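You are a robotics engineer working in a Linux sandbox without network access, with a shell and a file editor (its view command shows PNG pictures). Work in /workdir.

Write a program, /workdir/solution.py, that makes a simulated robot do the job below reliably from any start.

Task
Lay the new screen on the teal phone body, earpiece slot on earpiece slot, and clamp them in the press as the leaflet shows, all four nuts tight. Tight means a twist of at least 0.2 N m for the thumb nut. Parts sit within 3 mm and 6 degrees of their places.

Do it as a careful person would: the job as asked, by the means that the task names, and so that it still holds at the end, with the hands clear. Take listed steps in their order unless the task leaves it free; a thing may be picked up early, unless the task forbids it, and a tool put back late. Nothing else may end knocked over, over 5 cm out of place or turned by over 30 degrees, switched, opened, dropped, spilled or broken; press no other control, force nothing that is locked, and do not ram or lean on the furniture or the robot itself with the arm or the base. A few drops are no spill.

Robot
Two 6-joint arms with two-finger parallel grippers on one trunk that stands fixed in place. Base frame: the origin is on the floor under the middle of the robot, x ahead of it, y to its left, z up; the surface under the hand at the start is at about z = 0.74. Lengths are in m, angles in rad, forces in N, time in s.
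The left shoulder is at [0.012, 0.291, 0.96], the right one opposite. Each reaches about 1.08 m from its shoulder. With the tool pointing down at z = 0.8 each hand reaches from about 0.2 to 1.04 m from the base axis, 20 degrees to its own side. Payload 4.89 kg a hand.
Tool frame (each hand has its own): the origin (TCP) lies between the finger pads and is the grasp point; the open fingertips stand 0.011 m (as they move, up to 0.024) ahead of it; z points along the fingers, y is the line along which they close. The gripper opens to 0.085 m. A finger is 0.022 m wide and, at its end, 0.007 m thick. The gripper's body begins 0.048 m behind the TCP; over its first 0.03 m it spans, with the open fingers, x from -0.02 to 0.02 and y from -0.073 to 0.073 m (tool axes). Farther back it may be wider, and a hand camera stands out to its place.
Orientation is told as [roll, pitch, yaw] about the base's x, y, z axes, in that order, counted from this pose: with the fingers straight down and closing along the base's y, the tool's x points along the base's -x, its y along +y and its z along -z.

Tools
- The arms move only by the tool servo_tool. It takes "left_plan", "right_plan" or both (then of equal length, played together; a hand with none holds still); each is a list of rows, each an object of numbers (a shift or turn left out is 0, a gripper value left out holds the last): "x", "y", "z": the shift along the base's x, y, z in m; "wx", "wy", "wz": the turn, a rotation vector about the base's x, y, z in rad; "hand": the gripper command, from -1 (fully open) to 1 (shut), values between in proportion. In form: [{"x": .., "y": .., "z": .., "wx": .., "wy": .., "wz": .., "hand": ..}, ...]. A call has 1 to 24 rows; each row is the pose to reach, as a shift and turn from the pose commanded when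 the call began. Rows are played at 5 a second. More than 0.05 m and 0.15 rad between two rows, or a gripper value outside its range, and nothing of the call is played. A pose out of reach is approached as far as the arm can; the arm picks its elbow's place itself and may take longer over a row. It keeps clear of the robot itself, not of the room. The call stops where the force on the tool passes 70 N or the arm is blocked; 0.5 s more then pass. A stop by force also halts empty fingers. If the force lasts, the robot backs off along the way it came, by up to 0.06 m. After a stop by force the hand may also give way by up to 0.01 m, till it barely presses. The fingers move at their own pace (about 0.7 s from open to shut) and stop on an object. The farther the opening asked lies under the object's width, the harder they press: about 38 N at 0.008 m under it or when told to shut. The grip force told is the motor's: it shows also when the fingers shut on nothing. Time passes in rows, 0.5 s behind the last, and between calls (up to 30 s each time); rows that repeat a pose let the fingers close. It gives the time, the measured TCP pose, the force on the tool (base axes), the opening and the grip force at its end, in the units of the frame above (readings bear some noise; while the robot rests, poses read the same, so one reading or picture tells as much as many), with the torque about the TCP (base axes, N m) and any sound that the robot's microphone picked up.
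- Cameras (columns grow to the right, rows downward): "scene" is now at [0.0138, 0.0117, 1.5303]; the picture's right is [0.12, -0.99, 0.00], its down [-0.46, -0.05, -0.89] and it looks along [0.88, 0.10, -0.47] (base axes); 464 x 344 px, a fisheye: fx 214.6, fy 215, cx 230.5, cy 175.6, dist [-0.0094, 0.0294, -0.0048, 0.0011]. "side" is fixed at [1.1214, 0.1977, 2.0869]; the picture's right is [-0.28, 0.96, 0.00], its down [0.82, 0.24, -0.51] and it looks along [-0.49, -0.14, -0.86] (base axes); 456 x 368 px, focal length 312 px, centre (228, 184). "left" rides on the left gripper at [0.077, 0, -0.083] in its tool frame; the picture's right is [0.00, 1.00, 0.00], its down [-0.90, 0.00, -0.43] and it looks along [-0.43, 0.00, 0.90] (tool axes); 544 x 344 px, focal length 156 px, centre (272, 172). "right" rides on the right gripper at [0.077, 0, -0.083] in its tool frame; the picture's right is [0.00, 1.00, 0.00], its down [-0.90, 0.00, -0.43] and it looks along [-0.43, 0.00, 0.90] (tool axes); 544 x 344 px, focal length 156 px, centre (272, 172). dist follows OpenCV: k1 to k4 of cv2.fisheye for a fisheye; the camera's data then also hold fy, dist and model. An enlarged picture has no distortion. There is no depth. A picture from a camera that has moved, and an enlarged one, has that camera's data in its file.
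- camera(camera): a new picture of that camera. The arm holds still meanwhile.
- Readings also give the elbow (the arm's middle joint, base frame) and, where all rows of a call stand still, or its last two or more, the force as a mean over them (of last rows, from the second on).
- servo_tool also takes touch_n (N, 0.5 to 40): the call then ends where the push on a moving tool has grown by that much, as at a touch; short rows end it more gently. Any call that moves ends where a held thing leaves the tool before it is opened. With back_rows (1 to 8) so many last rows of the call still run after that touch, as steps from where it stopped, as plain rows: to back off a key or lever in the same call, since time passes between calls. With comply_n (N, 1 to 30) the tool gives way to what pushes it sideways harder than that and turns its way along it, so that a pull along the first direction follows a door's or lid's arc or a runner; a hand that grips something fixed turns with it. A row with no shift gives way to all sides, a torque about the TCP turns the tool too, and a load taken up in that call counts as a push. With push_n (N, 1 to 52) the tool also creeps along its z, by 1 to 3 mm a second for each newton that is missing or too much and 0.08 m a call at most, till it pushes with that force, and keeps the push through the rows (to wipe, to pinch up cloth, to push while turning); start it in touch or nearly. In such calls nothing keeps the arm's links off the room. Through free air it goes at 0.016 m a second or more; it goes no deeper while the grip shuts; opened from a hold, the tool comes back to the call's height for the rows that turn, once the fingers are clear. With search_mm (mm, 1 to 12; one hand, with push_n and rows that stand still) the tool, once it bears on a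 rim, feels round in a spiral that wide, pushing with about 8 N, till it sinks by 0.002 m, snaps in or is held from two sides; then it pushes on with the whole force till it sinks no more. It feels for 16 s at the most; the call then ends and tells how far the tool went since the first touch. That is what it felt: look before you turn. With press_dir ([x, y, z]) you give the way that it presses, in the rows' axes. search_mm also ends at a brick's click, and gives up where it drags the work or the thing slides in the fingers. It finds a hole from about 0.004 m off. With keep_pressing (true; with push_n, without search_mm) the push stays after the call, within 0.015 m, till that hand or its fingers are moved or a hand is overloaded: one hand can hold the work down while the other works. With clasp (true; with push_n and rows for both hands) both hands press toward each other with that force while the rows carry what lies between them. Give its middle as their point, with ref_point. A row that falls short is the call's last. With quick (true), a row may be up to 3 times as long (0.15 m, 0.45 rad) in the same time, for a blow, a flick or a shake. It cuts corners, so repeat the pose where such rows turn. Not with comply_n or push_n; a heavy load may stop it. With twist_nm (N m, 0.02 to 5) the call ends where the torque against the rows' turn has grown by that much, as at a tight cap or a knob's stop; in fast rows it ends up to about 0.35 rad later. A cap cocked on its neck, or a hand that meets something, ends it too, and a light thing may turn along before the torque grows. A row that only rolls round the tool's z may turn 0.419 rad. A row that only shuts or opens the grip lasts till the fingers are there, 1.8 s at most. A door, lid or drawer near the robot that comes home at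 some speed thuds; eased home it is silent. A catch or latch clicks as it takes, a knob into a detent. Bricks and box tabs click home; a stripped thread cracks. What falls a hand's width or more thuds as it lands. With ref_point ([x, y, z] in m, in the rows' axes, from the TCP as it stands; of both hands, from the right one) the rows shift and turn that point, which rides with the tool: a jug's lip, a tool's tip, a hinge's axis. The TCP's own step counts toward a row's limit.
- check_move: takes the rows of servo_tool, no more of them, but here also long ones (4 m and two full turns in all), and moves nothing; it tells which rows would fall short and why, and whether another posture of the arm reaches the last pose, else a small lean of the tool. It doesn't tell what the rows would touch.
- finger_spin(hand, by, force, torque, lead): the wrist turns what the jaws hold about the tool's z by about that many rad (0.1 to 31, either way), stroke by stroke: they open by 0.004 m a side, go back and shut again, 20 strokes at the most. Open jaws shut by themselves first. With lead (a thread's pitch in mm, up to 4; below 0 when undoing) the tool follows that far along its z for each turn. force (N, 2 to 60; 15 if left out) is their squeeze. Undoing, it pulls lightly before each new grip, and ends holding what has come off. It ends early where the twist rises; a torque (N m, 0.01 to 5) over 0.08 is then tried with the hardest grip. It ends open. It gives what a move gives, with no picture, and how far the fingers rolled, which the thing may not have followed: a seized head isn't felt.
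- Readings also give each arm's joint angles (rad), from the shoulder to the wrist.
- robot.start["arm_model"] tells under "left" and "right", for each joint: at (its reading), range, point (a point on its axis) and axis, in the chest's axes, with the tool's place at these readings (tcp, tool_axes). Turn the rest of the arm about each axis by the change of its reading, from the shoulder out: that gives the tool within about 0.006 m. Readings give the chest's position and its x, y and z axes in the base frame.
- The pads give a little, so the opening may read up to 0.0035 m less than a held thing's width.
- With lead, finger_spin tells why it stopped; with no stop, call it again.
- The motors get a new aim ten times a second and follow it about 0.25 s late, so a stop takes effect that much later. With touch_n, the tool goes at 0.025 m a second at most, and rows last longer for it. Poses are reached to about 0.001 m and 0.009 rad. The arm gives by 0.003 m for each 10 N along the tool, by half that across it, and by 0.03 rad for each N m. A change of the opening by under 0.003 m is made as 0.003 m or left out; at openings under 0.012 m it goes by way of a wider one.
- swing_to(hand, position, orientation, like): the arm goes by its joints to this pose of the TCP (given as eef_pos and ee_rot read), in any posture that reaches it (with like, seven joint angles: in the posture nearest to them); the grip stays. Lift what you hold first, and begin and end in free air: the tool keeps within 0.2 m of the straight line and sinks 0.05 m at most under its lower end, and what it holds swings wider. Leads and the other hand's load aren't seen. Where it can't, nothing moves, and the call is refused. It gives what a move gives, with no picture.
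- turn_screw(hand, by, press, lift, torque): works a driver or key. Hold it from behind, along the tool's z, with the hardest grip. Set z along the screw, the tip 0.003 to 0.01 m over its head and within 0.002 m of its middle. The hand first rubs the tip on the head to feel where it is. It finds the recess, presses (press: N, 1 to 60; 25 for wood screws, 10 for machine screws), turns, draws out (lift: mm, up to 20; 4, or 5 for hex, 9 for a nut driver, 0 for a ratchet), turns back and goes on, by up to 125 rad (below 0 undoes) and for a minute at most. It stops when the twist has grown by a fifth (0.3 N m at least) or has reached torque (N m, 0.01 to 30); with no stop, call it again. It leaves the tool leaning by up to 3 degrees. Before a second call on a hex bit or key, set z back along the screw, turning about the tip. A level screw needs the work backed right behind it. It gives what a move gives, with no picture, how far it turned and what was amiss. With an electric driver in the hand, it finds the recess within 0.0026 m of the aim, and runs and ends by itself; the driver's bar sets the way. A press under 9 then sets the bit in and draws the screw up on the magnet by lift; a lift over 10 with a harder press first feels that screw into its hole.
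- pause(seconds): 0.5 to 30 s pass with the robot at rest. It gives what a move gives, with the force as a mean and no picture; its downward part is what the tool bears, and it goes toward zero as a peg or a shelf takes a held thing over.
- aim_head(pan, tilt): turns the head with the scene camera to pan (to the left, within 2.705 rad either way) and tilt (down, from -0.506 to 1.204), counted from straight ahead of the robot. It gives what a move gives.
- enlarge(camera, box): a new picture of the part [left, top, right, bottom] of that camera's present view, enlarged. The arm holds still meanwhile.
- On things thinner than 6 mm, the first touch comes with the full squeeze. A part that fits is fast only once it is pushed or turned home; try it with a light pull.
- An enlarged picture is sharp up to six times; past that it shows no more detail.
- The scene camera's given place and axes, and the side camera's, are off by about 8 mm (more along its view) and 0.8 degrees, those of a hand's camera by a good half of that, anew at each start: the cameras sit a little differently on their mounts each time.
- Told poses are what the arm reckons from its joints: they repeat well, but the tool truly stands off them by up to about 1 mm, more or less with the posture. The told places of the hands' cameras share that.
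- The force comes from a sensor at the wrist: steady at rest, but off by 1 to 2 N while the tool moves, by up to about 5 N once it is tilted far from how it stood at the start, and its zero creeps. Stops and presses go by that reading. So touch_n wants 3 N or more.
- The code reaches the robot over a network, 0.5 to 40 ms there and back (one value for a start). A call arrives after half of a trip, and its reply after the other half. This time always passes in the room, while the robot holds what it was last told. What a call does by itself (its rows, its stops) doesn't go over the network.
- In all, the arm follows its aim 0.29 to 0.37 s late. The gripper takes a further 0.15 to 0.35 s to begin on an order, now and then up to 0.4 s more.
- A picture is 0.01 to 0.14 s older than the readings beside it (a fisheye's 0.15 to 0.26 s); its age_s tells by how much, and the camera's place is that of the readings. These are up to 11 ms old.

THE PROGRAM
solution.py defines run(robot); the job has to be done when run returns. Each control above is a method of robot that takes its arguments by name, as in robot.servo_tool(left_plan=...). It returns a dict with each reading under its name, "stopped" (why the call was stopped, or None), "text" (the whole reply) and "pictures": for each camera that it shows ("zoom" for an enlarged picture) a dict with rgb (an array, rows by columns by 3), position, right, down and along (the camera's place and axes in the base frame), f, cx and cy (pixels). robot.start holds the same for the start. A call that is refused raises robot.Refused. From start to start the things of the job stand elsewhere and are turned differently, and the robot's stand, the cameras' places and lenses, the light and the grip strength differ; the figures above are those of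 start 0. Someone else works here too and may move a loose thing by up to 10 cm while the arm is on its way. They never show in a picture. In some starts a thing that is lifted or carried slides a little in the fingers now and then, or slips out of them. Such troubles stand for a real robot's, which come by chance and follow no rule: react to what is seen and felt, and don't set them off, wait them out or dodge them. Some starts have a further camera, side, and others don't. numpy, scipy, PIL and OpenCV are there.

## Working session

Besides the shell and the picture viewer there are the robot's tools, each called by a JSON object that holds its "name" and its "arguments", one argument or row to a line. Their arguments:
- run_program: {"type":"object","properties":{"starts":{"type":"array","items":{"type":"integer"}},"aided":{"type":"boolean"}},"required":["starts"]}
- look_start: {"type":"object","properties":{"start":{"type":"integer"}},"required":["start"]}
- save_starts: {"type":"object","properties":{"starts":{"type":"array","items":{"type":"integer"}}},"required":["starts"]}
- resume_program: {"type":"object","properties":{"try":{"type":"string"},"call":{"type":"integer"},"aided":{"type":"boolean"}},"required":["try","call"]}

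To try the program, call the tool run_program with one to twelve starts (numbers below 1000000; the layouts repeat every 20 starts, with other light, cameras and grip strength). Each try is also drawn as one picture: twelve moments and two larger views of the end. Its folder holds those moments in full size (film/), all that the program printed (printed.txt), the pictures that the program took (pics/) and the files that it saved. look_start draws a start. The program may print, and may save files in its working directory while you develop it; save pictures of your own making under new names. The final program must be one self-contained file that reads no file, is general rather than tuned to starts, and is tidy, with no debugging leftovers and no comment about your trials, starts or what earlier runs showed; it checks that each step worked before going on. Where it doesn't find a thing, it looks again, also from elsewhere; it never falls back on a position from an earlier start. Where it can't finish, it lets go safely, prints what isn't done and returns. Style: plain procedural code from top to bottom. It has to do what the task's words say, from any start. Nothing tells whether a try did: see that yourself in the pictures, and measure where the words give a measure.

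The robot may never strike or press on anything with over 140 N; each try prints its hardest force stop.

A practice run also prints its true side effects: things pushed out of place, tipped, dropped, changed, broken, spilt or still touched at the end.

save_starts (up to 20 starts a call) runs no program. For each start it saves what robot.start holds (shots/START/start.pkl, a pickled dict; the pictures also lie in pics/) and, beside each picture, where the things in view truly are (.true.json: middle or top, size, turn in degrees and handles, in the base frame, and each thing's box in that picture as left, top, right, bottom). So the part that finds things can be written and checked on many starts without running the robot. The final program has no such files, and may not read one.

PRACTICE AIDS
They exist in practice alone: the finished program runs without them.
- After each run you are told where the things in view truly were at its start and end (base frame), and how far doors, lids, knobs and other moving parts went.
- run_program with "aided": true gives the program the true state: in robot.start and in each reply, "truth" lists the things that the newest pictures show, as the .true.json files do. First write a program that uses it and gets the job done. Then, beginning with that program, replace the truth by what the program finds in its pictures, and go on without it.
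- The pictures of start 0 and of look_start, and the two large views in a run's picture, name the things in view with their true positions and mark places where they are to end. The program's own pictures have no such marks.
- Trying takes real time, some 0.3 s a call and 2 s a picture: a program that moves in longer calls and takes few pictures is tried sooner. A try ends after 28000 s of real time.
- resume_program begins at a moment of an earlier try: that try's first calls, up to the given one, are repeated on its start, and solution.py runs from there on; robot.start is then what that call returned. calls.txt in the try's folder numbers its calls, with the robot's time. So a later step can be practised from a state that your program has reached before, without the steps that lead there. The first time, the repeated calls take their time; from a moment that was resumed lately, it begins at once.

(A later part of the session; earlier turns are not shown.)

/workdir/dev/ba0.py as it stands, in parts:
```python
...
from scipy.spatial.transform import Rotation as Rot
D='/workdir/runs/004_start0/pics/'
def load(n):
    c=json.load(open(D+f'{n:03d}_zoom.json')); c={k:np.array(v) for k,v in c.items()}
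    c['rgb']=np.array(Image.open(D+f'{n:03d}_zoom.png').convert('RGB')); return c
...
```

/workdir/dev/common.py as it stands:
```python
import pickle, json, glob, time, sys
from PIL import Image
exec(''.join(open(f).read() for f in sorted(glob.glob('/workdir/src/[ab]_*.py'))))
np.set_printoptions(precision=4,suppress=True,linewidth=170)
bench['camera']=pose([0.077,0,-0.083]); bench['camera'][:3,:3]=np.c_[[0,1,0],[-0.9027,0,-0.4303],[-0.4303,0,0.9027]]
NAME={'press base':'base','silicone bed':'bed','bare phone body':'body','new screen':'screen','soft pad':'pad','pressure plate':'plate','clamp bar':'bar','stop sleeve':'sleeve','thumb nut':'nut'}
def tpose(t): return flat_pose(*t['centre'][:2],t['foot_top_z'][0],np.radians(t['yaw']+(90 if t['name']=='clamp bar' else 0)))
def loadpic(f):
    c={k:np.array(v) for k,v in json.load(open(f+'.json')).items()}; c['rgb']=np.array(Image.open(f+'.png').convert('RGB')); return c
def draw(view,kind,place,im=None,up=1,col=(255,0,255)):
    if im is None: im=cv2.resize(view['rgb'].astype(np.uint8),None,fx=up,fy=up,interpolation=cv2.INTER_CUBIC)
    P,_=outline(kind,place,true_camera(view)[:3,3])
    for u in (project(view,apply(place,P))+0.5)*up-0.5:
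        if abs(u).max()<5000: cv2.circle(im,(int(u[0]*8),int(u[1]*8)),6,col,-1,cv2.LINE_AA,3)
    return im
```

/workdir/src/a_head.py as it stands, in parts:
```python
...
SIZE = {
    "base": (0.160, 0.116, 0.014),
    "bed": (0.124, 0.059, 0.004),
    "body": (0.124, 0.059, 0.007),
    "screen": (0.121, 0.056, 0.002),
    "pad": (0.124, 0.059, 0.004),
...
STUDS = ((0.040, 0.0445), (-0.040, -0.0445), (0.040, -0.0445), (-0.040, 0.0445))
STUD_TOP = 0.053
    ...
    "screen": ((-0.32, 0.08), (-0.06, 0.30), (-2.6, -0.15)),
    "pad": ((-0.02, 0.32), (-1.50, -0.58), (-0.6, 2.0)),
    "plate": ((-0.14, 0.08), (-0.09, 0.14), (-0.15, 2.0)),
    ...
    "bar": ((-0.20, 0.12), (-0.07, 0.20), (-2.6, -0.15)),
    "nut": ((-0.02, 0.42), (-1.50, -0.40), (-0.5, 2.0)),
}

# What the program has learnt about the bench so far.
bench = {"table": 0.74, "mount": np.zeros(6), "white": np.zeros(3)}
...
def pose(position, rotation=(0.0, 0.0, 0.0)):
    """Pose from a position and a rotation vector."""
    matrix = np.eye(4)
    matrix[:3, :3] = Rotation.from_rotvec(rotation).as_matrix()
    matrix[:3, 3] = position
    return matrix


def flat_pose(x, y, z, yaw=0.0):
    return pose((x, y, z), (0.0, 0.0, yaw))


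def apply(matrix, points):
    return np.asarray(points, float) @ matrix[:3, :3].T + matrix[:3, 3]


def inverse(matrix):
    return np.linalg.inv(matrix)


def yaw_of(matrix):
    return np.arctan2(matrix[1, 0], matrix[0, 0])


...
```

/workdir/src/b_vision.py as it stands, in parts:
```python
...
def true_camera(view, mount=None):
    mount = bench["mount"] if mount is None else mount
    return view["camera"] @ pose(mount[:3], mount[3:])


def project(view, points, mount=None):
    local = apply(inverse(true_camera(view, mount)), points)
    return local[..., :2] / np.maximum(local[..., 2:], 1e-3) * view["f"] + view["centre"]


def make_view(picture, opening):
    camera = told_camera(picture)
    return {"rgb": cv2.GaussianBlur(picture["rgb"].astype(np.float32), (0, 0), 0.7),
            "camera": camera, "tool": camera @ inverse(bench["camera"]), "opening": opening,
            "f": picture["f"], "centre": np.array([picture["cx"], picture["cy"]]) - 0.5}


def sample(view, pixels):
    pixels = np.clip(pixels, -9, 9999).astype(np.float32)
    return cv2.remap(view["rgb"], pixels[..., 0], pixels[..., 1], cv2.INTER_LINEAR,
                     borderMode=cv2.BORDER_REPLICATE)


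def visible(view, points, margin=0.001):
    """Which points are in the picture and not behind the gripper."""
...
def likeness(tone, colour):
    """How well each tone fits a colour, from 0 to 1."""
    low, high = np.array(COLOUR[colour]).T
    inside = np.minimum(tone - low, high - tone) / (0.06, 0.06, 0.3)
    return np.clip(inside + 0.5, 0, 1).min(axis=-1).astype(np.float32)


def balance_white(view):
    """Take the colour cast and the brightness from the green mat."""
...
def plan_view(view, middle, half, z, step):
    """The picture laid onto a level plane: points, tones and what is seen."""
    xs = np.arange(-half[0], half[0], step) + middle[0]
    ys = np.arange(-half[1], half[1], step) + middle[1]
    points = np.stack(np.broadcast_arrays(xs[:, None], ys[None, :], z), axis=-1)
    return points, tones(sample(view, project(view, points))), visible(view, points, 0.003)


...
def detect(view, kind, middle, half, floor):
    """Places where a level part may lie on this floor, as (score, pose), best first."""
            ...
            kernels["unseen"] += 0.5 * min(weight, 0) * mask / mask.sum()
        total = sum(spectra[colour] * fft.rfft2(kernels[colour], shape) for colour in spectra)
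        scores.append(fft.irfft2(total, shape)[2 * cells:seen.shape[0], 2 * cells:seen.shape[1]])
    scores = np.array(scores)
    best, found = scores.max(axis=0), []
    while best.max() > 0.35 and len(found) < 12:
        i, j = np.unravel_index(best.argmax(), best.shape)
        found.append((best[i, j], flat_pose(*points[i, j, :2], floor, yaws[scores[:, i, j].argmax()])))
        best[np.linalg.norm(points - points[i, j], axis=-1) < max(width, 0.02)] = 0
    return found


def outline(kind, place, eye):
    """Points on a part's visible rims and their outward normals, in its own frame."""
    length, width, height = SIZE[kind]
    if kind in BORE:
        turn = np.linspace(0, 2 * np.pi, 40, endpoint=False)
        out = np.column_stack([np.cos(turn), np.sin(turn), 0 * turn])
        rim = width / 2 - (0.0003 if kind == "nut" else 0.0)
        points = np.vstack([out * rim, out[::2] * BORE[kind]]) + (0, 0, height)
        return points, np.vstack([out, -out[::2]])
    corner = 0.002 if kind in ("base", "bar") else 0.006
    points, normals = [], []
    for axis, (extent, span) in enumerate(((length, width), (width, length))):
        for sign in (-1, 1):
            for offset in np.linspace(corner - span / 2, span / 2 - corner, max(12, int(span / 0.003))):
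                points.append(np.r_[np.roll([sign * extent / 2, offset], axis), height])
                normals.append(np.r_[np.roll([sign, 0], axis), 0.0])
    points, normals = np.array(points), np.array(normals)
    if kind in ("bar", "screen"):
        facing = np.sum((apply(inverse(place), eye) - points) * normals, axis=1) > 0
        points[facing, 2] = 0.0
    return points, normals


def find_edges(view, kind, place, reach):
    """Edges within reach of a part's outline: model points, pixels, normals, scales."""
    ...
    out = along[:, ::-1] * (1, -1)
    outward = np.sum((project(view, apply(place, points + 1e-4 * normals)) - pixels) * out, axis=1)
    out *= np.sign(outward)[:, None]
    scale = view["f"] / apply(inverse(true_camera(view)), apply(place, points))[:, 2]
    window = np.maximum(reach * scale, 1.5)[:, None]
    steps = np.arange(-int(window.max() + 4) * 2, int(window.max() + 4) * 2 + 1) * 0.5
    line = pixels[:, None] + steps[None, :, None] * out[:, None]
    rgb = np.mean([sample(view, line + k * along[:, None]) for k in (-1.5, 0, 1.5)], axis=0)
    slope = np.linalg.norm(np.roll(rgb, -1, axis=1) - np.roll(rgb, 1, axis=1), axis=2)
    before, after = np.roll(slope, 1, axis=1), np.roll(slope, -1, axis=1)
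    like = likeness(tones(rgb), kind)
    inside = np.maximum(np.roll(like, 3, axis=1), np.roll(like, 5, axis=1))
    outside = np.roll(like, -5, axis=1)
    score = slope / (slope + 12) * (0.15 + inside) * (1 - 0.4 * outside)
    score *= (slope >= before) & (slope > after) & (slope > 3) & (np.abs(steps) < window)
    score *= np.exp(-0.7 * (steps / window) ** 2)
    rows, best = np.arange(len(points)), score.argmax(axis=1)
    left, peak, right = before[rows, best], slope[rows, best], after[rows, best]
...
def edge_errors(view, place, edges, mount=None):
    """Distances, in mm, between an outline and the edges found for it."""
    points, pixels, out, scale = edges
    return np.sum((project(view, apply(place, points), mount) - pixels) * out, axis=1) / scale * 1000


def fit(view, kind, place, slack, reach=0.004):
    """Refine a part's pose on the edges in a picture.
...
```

```bash
cd /workdir/dev; cat > t_nut.py <<'E'
from common import *
ims=[]
for s in (23,26,28,27,31,25):
    out,T=pickle.load(open(f'/workdir/runs/005_start{s}/data.pkl','rb'))
    balance_white(make_view(out[0][2],0.085)); row=[]
    for t in T:
        if t['name'] not in('thumb nut','stop sleeve'): continue
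        P=np.array([*t['centre'][:2],t['foot_top_z'][1]])
        vs=[make_view(o[2],0.085) for o in out[1:5]]; vs=[v for v in vs if visible(v,P[None])[0]]
        v=min(vs,key=lambda v:np.linalg.norm(project(v,P)-[272,172]))
        pts,tone,seen=plan_view(v,P,(0.025,0.025),P[2],0.001)
        rgb=sample(v,project(v,pts)); row.append(cv2.resize(rgb[:50,:50].astype(np.uint8),None,fx=2,fy=2))
        tt=tone.reshape(-1,3); k=np.argsort(-tt[:,2])[:250 if 'nut' in t['name'] else 80]
        print(s,t['name'][-6:],np.percentile(tt[k],[20,80],axis=0).T.round(2).tolist(),np.median(rgb.reshape(-1,3)[k],0).round())
    ims.append(np.hstack(row))
Image.fromarray(np.vstack(ims)).save('../m1.png')
E
python3 t_nut.py | grep -v "^2[57] sleeve" | head -40
```

```text
23 sleeve [[-0.02, 0.01], [-0.07, -0.06], [0.56, 0.6]] [247. 233. 213.]
23 sleeve [[-0.06, -0.05], [-0.05, -0.04], [0.64, 0.67]] [253. 251. 235.]
23 sleeve [[0.0, 0.01], [-0.06, -0.05], [0.53, 0.57]] [243. 227. 209.]
23 sleeve [[-0.02, -0.0], [-0.05, -0.05], [0.58, 0.61]] [249. 236. 219.]
23 mb nut [[0.15, 0.16], [-0.63, -0.59], [0.34, 0.36]] [229. 184.  95.]
23 mb nut [[0.16, 0.18], [-0.64, -0.6], [0.34, 0.39]] [237. 188.  96.]
23 mb nut [[-0.06, -0.06], [-0.51, -0.5], [0.67, 0.67]] [255. 254. 147.]
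23 mb nut [[-0.06, -0.06], [-0.55, -0.53], [0.67, 0.67]] [255. 255. 143.]
26 sleeve [[-0.01, 0.0], [0.01, 0.02], [0.61, 0.63]] [237. 244. 241.]
26 sleeve [[0.01, 0.02], [0.01, 0.02], [0.64, 0.66]] [247. 251. 249.]
26 sleeve [[-0.0, 0.01], [-0.0, 0.01], [0.57, 0.6]] [230. 236. 231.]
26 sleeve [[-0.01, 0.0], [0.0, 0.01], [0.61, 0.63]] [235. 243. 239.]
26 mb nut [[0.03, 0.03], [-0.41, -0.34], [0.66, 0.66]] [254. 254. 168.]
26 mb nut [[0.15, 0.15], [-0.6, -0.57], [0.34, 0.36]] [208. 184.  98.]
26 mb nut [[0.03, 0.06], [-0.45, -0.39], [0.63, 0.66]] [254. 249. 156.]
26 mb nut [[0.03, 0.03], [-0.13, -0.03], [0.66, 0.67]] [255. 255. 226.]
28 sleeve [[0.02, 0.03], [-0.04, -0.04], [0.61, 0.65]] [194. 196. 192.]
28 sleeve [[0.02, 0.03], [-0.04, -0.04], [0.62, 0.65]] [193. 196. 191.]
28 sleeve [[0.02, 0.02], [-0.03, -0.03], [0.68, 0.72]] [207. 211. 209.]
28 sleeve [[0.02, 0.03], [-0.04, -0.03], [0.74, 0.77]] [217. 222. 218.]
28 mb nut [[0.03, 0.03], [-0.35, -0.3], [0.73, 0.74]] [215. 218. 159.]
28 mb nut [[0.02, 0.03], [-0.33, -0.3], [0.74, 0.74]] [216. 218. 162.]
28 mb nut [[0.08, 0.1], [-0.48, -0.45], [0.71, 0.74]] [227. 215. 136.]
28 mb nut [[0.04, 0.06], [-0.43, -0.39], [0.76, 0.78]] [227. 225. 152.]
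27 mb nut [[0.12, 0.14], [-0.61, -0.58], [0.66, 0.67]] [254. 216. 110.]
27 mb nut [[0.17, 0.18], [-0.64, -0.59], [0.51, 0.53]] [228. 186.  92.]
27 mb nut [[-0.03, -0.02], [-0.53, -0.5], [0.82, 0.83]] [255. 254. 141.]
27 mb nut [[-0.03, -0.03], [-0.46, -0.4], [0.83, 0.83]] [255. 254. 153.]
31 sleeve [[-0.03, -0.02], [0.01, 0.03], [0.69, 0.72]] [248. 248. 235.]
31 sleeve [[-0.02, -0.0], [-0.01, 0.0], [0.58, 0.62]] [227. 224. 207.]
31 sleeve [[-0.01, 0.0], [-0.04, -0.03], [0.52, 0.55]] [213. 208. 187.]
31 sleeve [[-0.02, -0.02], [-0.0, 0.0], [0.69, 0.71]] [249. 247. 230.]
31 mb nut [[-0.02, -0.02], [-0.3, -0.26], [0.73, 0.73]] [255. 254. 180.]
31 mb nut [[0.04, 0.07], [-0.48, -0.43], [0.64, 0.67]] [254. 235. 137.]
31 mb nut [[0.01, 0.02], [-0.43, -0.4], [0.68, 0.69]] [254. 243. 148.]
31 mb nut [[0.06, 0.09], [-0.51, -0.46], [0.61, 0.65]] [254. 229. 131.]
25 mb nut [[0.16, 0.17], [-0.63, -0.59], [0.48, 0.5]] [210. 174.  90.]
25 mb nut [[0.16, 0.17], [-0.62, -0.58], [0.51, 0.53]] [214. 178.  93.]
25 mb nut [[0.16, 0.17], [-0.62, -0.57], [0.53, 0.55]] [220. 182.  96.]
25 mb nut [[0.02, 0.03], [-0.53, -0.51], [0.82, 0.83]] [254. 244. 140.]
```

```bash
cd /workdir; python3 - <<'E'
s=open('src/a_head.py').read()
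s=s.replace('''    "nut": ((-0.02, 0.42), (-1.50, -0.40), (-0.5, 2.0)),
''','''    "nut": ((-0.12, 0.42), (-1.50, -0.40), (-0.5, 2.0)),
    "nut in glare": ((-0.14, 0.13), (-0.70, -0.10), (0.40, 2.0)),
''')
s=s.replace('"pad": ((-0.02, 0.32), (-1.50, -0.58)','"pad": ((-0.12, 0.32), (-1.50, -0.50)')
open('src/a_head.py','w').write(s)
s=open('src/b_vision.py').read()
s=s.replace('''    return np.clip(inside + 0.5, 0, 1).min(axis=-1).astype(np.float32)
''','''    like = np.clip(inside + 0.5, 0, 1).min(axis=-1).astype(np.float32)
    return np.maximum(like, likeness(tone, "nut in glare")) if colour == "nut" else like
''')
s=s.replace('''        best[np.linalg.norm(points - points[i, j], axis=-1) < max(width, 0.02)] = 0
''','''        local = np.abs(apply(inverse(found[-1][1]), points))
        best[(local[..., 0] < 0.7 * length + 0.006) & (local[..., 1] < 0.7 * width + 0.004)] = 0
''')
open('src/b_vision.py','w').write(s)
E
cd dev; cat > t_cal.py <<'E'
from common import *
D='/workdir/runs/004_start0/pics/'
balance_white(make_view(loadpic('/workdir/shots/0/pics/000_right'),0.085))
views=[make_view(loadpic(D+f'{n:03d}_zoom'),0.085) for n in (16,19,23,26,30,34,37,41,44)]
places=[]
for v in views:
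    sc,p=detect(v,'base',np.array([.85,-.183]),(0.03,0.03),0.74)[0]
    p,q=fit(v,'base',p,(.01,.01,.01,0.02,0.02,.1),0.006); places.append(p); print(round(sc,2),round(q,2),p[:3,3],np.degrees(yaw_of(p)))
edges=[find_edges(v,'base',p,0.0008) for v,p in zip(views,places)]
p0=places[0]
def P(x): return flat_pose(p0[0,3]+x[6],p0[1,3]+x[7],0.74,yaw_of(p0)+x[8])@pose([0,0,0.014])@pose([0,0,0],[x[9],x[10],0])@pose([0,0,-0.014])
for it in range(2):
  for free_size in (0,1):
    def res(x):
        out=[]
        for v,e in zip(views,edges):
            e=(e[0]*[1+x[11]*free_size,1+x[12]*free_size,1],)+e[1:]
            out.append(edge_errors(v,P(x),e,x[:6]))
        return np.concatenate(out)/0.2
    s=least_squares(res,np.zeros(13),loss='cauchy',x_scale=1e-3); print(s.x,np.median(abs(s.fun))*0.2)
  bench['mount']=s.x[:6]
  edges=[find_edges(v,'base',P(s.x),0.0008) for v in views]
SIZE['base']=(0.16*(1+s.x[11]),0.116*(1+s.x[12]),0.014)
ims=[]
for v in views:
    p,q=fit(v,'base',P(s.x),(.005,.005,0,0,0,.05)); print(round(q,2),(p[:3,3]-P(s.x)[:3,3])*1000,np.degrees(yaw_of(p)))
    row=[]
    for st in STUDS:
        c=apply(p,[*st,STUD_TOP]); u=project(v,c)
        M=np.array([[6,0,60-6*u[0]],[0,6,60-6*u[1]]]); im=cv2.warpAffine(v['rgb'].astype(np.uint8),M,(120,120),flags=cv2.INTER_CUBIC)
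        for a in np.linspace(0,6.28,12,endpoint=False):
            w=(project(v,c+0.0022*np.array([np.cos(a),np.sin(a),0]))-u)*6+60; cv2.circle(im,(int(w[0]+.5),int(w[1]+.5)),1,(255,0,0),-1)
        row.append(im)
    ims.append(np.vstack(row))
Image.fromarray(np.hstack(ims)).save('../m1.png')
E
python3 t_cal.py
```

```text
0.9 0.9 [ 0.8553 -0.181   0.7308] 97.5260638060163
0.86 0.93 [ 0.8557 -0.1806  0.7313] 97.44495785993111
0.73 0.95 [ 0.8497 -0.1765  0.7294] 97.51617916791604
0.81 0.88 [ 0.8439 -0.1822  0.7312] 97.47890429153783
0.79 0.81 [ 0.8437 -0.1823  0.731 ] 97.49217472699655
0.88 0.9 [ 0.8513 -0.176   0.7291] 97.7737362765914
0.89 0.88 [ 0.8565 -0.1845  0.7294] 97.35169240668594
0.74 0.86 [ 0.8519 -0.1882  0.7303] 97.4278849243711
0.85 0.97 [ 0.8457 -0.188   0.7311] 97.50313863029685
[ 0.0003 -0.0003 -0.0114  0.0049 -0.0103  0.0012 -0.0056 -0.0018 -0.0056  0.0003  0.0033  0.      0.    ] 0.24277480492961934
[ 0.0003 -0.0003 -0.0105  0.0048 -0.0101 -0.0024 -0.0055 -0.0018 -0.0016 -0.0002  0.0034 -0.0027 -0.0084] 0.1686006374839041
[-0.0001 -0.0008 -0.0111  0.003  -0.0087 -0.0005 -0.0055 -0.0018 -0.0053 -0.0024  0.0031  0.      0.    ] 0.2211842159111829
[ 0.0002 -0.0003 -0.01    0.0048 -0.0101 -0.0008 -0.0055 -0.0018 -0.0044 -0.0013  0.0042 -0.0046 -0.0077] 0.17781877823189485
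0.71 [ 0.0246 -0.0403  0.0002] 97.22656508471968
0.88 [-0.034   0.2581 -0.0011] 97.13744881609354
0.9 [-0.0205 -0.0506  0.0002] 97.18033013236523
0.91 [ 0.1153  0.0948 -0.0002] 97.40043759127974
0.96 [-0.31   -0.0258 -0.0005] 97.33044046108395
0.82 [-0.2334  0.0182 -0.0005] 97.10303469291108
0.78 [-0.1619 -0.0121 -0.0003] 97.392952285367
0.78 [-0.1623 -0.1023  0.0001] 97.21792126139017
0.92 [-0.0251 -0.0001 -0.    ] 97.36147916996352
```

View /workdir/m1.png

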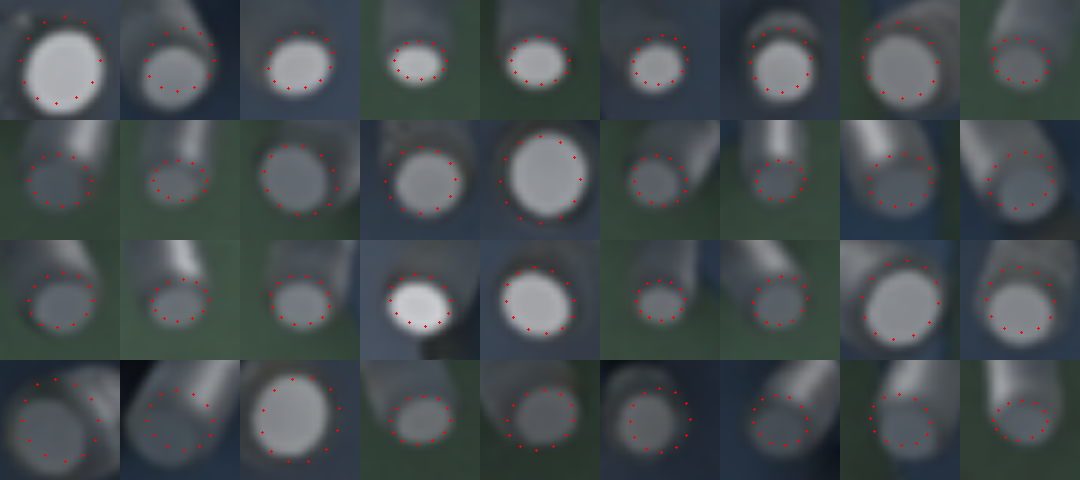

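```bash
cd /workdir/dev; cat >> t_cal.py <<'E'
SIZE['base']=(0.16,0.116,0.014)
ims=[]
for v in views:
    p=P(s.x); e=find_edges(v,'base',p,0.0012); r=-edge_errors(v,p,e); eye=apply(inverse(p),true_camera(v)[:3,3]); line=''
    for ax,sg in ((0,1),(0,-1),(1,1),(1,-1)):
        m=abs(e[0][:,ax]-sg*SIZE['base'][ax]/2)<1e-6
        if m.sum()>3: line+=f" | face {1000*(sg*eye[ax]-SIZE['base'][ax]/2):5.0f} r {np.median(r[m]):5.2f} sd {np.std(r[m]):.2f}"
    print(line)
v=make_view(loadpic(D+'019_zoom'),.085); raw=loadpic(D+'019_zoom')['rgb']
for n in (16,19,30):
  raw=loadpic(D+f'{n:03d}_zoom')['rgb']; v=make_view(loadpic(D+f'{n:03d}_zoom'),.085); row=[]
  for cx,cy in ((1,1),(1,-1),(-1,1),(-1,-1)):
    u=project(v,apply(P(s.x),[.08*cx,.058*cy,.014])); M=np.array([[6,0,120-6*u[0]],[0,6,120-6*u[1]]])
    im=cv2.warpAffine(np.clip(raw*2.0,0,255).astype(np.uint8),M,(240,240),flags=cv2.INTER_NEAREST); cv2.circle(im,(120,120),2,(255,0,0),-1); row.append(im)
  ims.append(np.hstack(row))
Image.fromarray(np.vstack(ims)).save('../m1.png')
E
python3 t_cal.py | tail -9
```

```text
 | face   -74 r -0.28 sd 0.21 | face   -86 r -0.19 sd 0.15 | face    -7 r  0.15 sd 0.48 | face  -109 r -0.32 sd 0.28
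 | face   -66 r -0.07 sd 0.25 | face   -94 r -0.32 sd 0.23 | face    52 r -0.32 sd 0.31 | face  -168 r -0.23 sd 0.21
 | face  -137 r -0.43 sd 0.10 | face   -23 r  0.69 sd 0.53 | face   -34 r -0.63 sd 0.41 | face   -82 r -0.59 sd 0.26
 | face  -151 r -0.29 sd 0.24 | face    -9 r  0.41 sd 0.32 | face  -146 r -0.76 sd 0.08 | face    30 r -0.41 sd 0.08
 | face  -119 r -0.30 sd 0.11 | face   -41 r  0.62 sd 0.52 | face  -107 r -0.38 sd 0.20 | face    -9 r -0.86 sd 0.56
 | face  -143 r -0.30 sd 0.07 | face   -17 r -0.18 sd 0.54 | face    -6 r -0.55 sd 0.43 | face  -110 r -0.66 sd 0.36
 | face   -27 r -0.64 sd 0.23 | face  -133 r -0.49 sd 0.20 | face     3 r -0.40 sd 0.61 | face  -119 r -0.71 sd 0.41
 | face  -141 r -0.22 sd 0.24 | face   -62 r  0.14 sd 0.37 | face   -54 r -0.23 sd 0.33
 | face   -36 r -0.39 sd 0.06 | face  -124 r -0.33 sd 0.19 | face  -160 r -0.10 sd 0.23 | face    44 r -0.38 sd 0.26
```

View /workdir/m1.png

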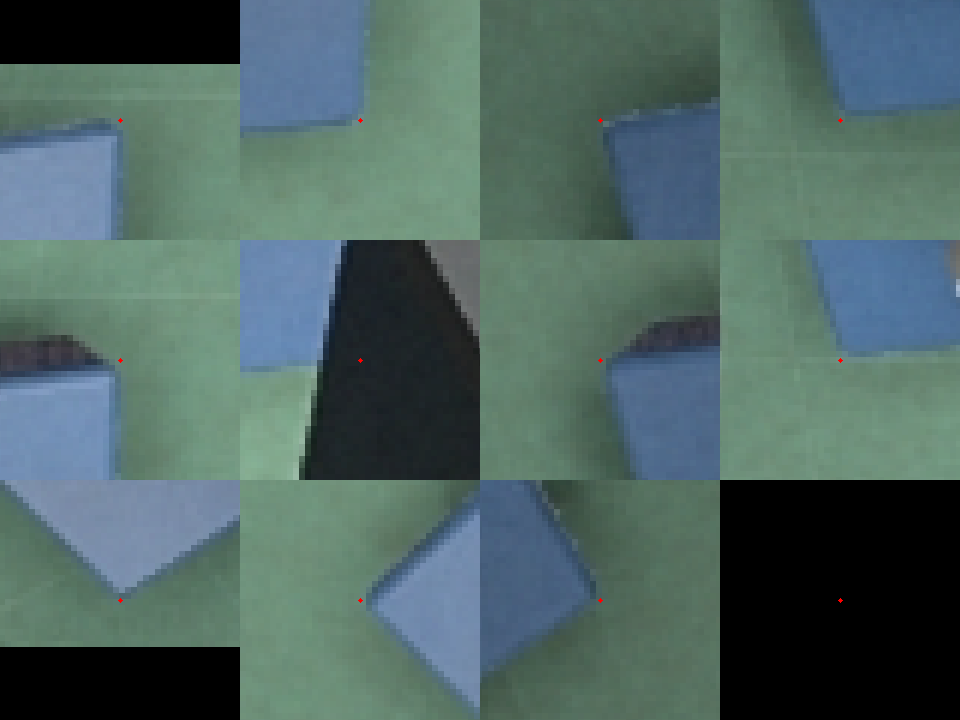

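```bash
cd /workdir; python3 - <<'E'
s=open('src/a_head.py').read()
s=s.replace('''# What the program has learnt''','''# Mixes of red, green and blue that are higher on a part than around it.
CONTRAST = {"base": (0.0, -1.5, 1.5), "bed": (1.0, -1.0, 0.0), "pad": (0.5, 0.5, -1.0),
            "body": (-1.5, 0.75, 0.75)}

# What the program has learnt''')
open('src/a_head.py','w').write(s)
s=open('src/b_vision.py').read()
s=s.replace('''    slope = np.linalg.norm(np.roll(rgb, -1, axis=1) - np.roll(rgb, 1, axis=1), axis=2)
''','''    drop = np.roll(rgb, 1, axis=1) - np.roll(rgb, -1, axis=1)
    drop /= np.exp([bench["white"][0], 0.0, bench["white"][1]])
    slope = drop @ CONTRAST[kind] if kind in CONTRAST else np.linalg.norm(drop, axis=2)
    slope = np.maximum(slope, 0)
''')
s=s.replace('''    if kind in ("bar", "screen"):
''','''    if kind == "base":
        points[:, 2] -= 0.0008
    elif kind != "plate":
''')
open('src/b_vision.py','w').write(s)
E
cd dev; python3 t_cal.py | tail -22; sed -i 's/^ims=\[\]\nfor v in views:\n    p=P//' t_cal.py; python3 - <<'E'
s=open('t_cal.py').read(); s=s[:s.index("v=make_view(loadpic(D+'019_zoom')")]; open('t_cal.py','w').write(s)
E
python3 t_cal.py >/dev/null
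```

```text
[ 0.0001 -0.0012 -0.0089  0.0021 -0.0091 -0.0032 -0.0055 -0.002  -0.0009  0.0001 -0.0011  0.      0.    ] 0.07823323593299647
[ 0.0002 -0.0011 -0.0094  0.0022 -0.0093 -0.0037 -0.0055 -0.002  -0.0006  0.0002 -0.0011  0.0027  0.0023] 0.0781508890722503
[ 0.0001 -0.0012 -0.0089  0.002  -0.0091 -0.0033 -0.0055 -0.002  -0.0008  0.0001 -0.0011  0.      0.    ] 0.07886078651401374
[ 0.0002 -0.0012 -0.0094  0.0021 -0.0093 -0.0038 -0.0055 -0.002  -0.0004  0.0003 -0.0011  0.0027  0.0023] 0.07927321158146203
0.98 [0.0644 0.037  0.    ] 97.49055538902898
0.97 [0.0351 0.1055 0.0001] 97.52270908603069
0.96 [ 0.0004 -0.1248 -0.0001] 97.50386133490443
0.95 [ 0.2467  0.0869 -0.    ] 97.43766784774662
0.96 [-0.0077  0.007   0.    ] 97.47628275945252
0.97 [-0.0298  0.074   0.0001] 97.50884178203447
0.98 [-0.1362 -0.007   0.    ] 97.51553599379719
0.92 [-0.0189 -0.1123 -0.0001] 97.49117843258925
0.97 [-0.0293 -0.1106 -0.0001] 97.50103565038243
 | face   -73 r  0.24 sd 0.08 | face   -87 r  0.18 sd 0.06 | face    -7 r  0.07 sd 0.04 | face  -109 r  0.16 sd 0.19
 | face   -64 r  0.21 sd 0.07 | face   -96 r  0.05 sd 0.05 | face    53 r  0.17 sd 0.11 | face  -169 r  0.20 sd 0.07
 | face  -136 r  0.06 sd 0.07 | face   -24 r  0.37 sd 0.05 | face   -33 r  0.13 sd 0.05 | face   -83 r  0.07 sd 0.07
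 | face  -150 r  0.29 sd 0.12 | face   -10 r  0.23 sd 0.08 | face  -145 r -0.05 sd 0.05 | face    29 r  0.57 sd 0.21
 | face  -119 r  0.25 sd 0.06 | face   -41 r  0.28 sd 0.07 | face  -107 r  0.18 sd 0.17 | face    -9 r  0.19 sd 0.05
 | face  -142 r  0.27 sd 0.07 | face   -18 r  0.16 sd 0.05 | face    -5 r  0.16 sd 0.06 | face  -111 r  0.12 sd 0.08
 | face   -26 r  0.22 sd 0.06 | face  -134 r  0.15 sd 0.09 | face     4 r  0.26 sd 0.07 | face  -120 r -0.03 sd 0.09
 | face  -142 r  0.27 sd 0.15 | face   -62 r  0.10 sd 0.06 | face   -54 r  0.06 sd 0.06
 | face   -34 r  0.12 sd 0.05 | face  -126 r  0.31 sd 0.08 | face  -160 r  0.16 sd 0.07 | face    44 r  0.11 sd 0.11
```

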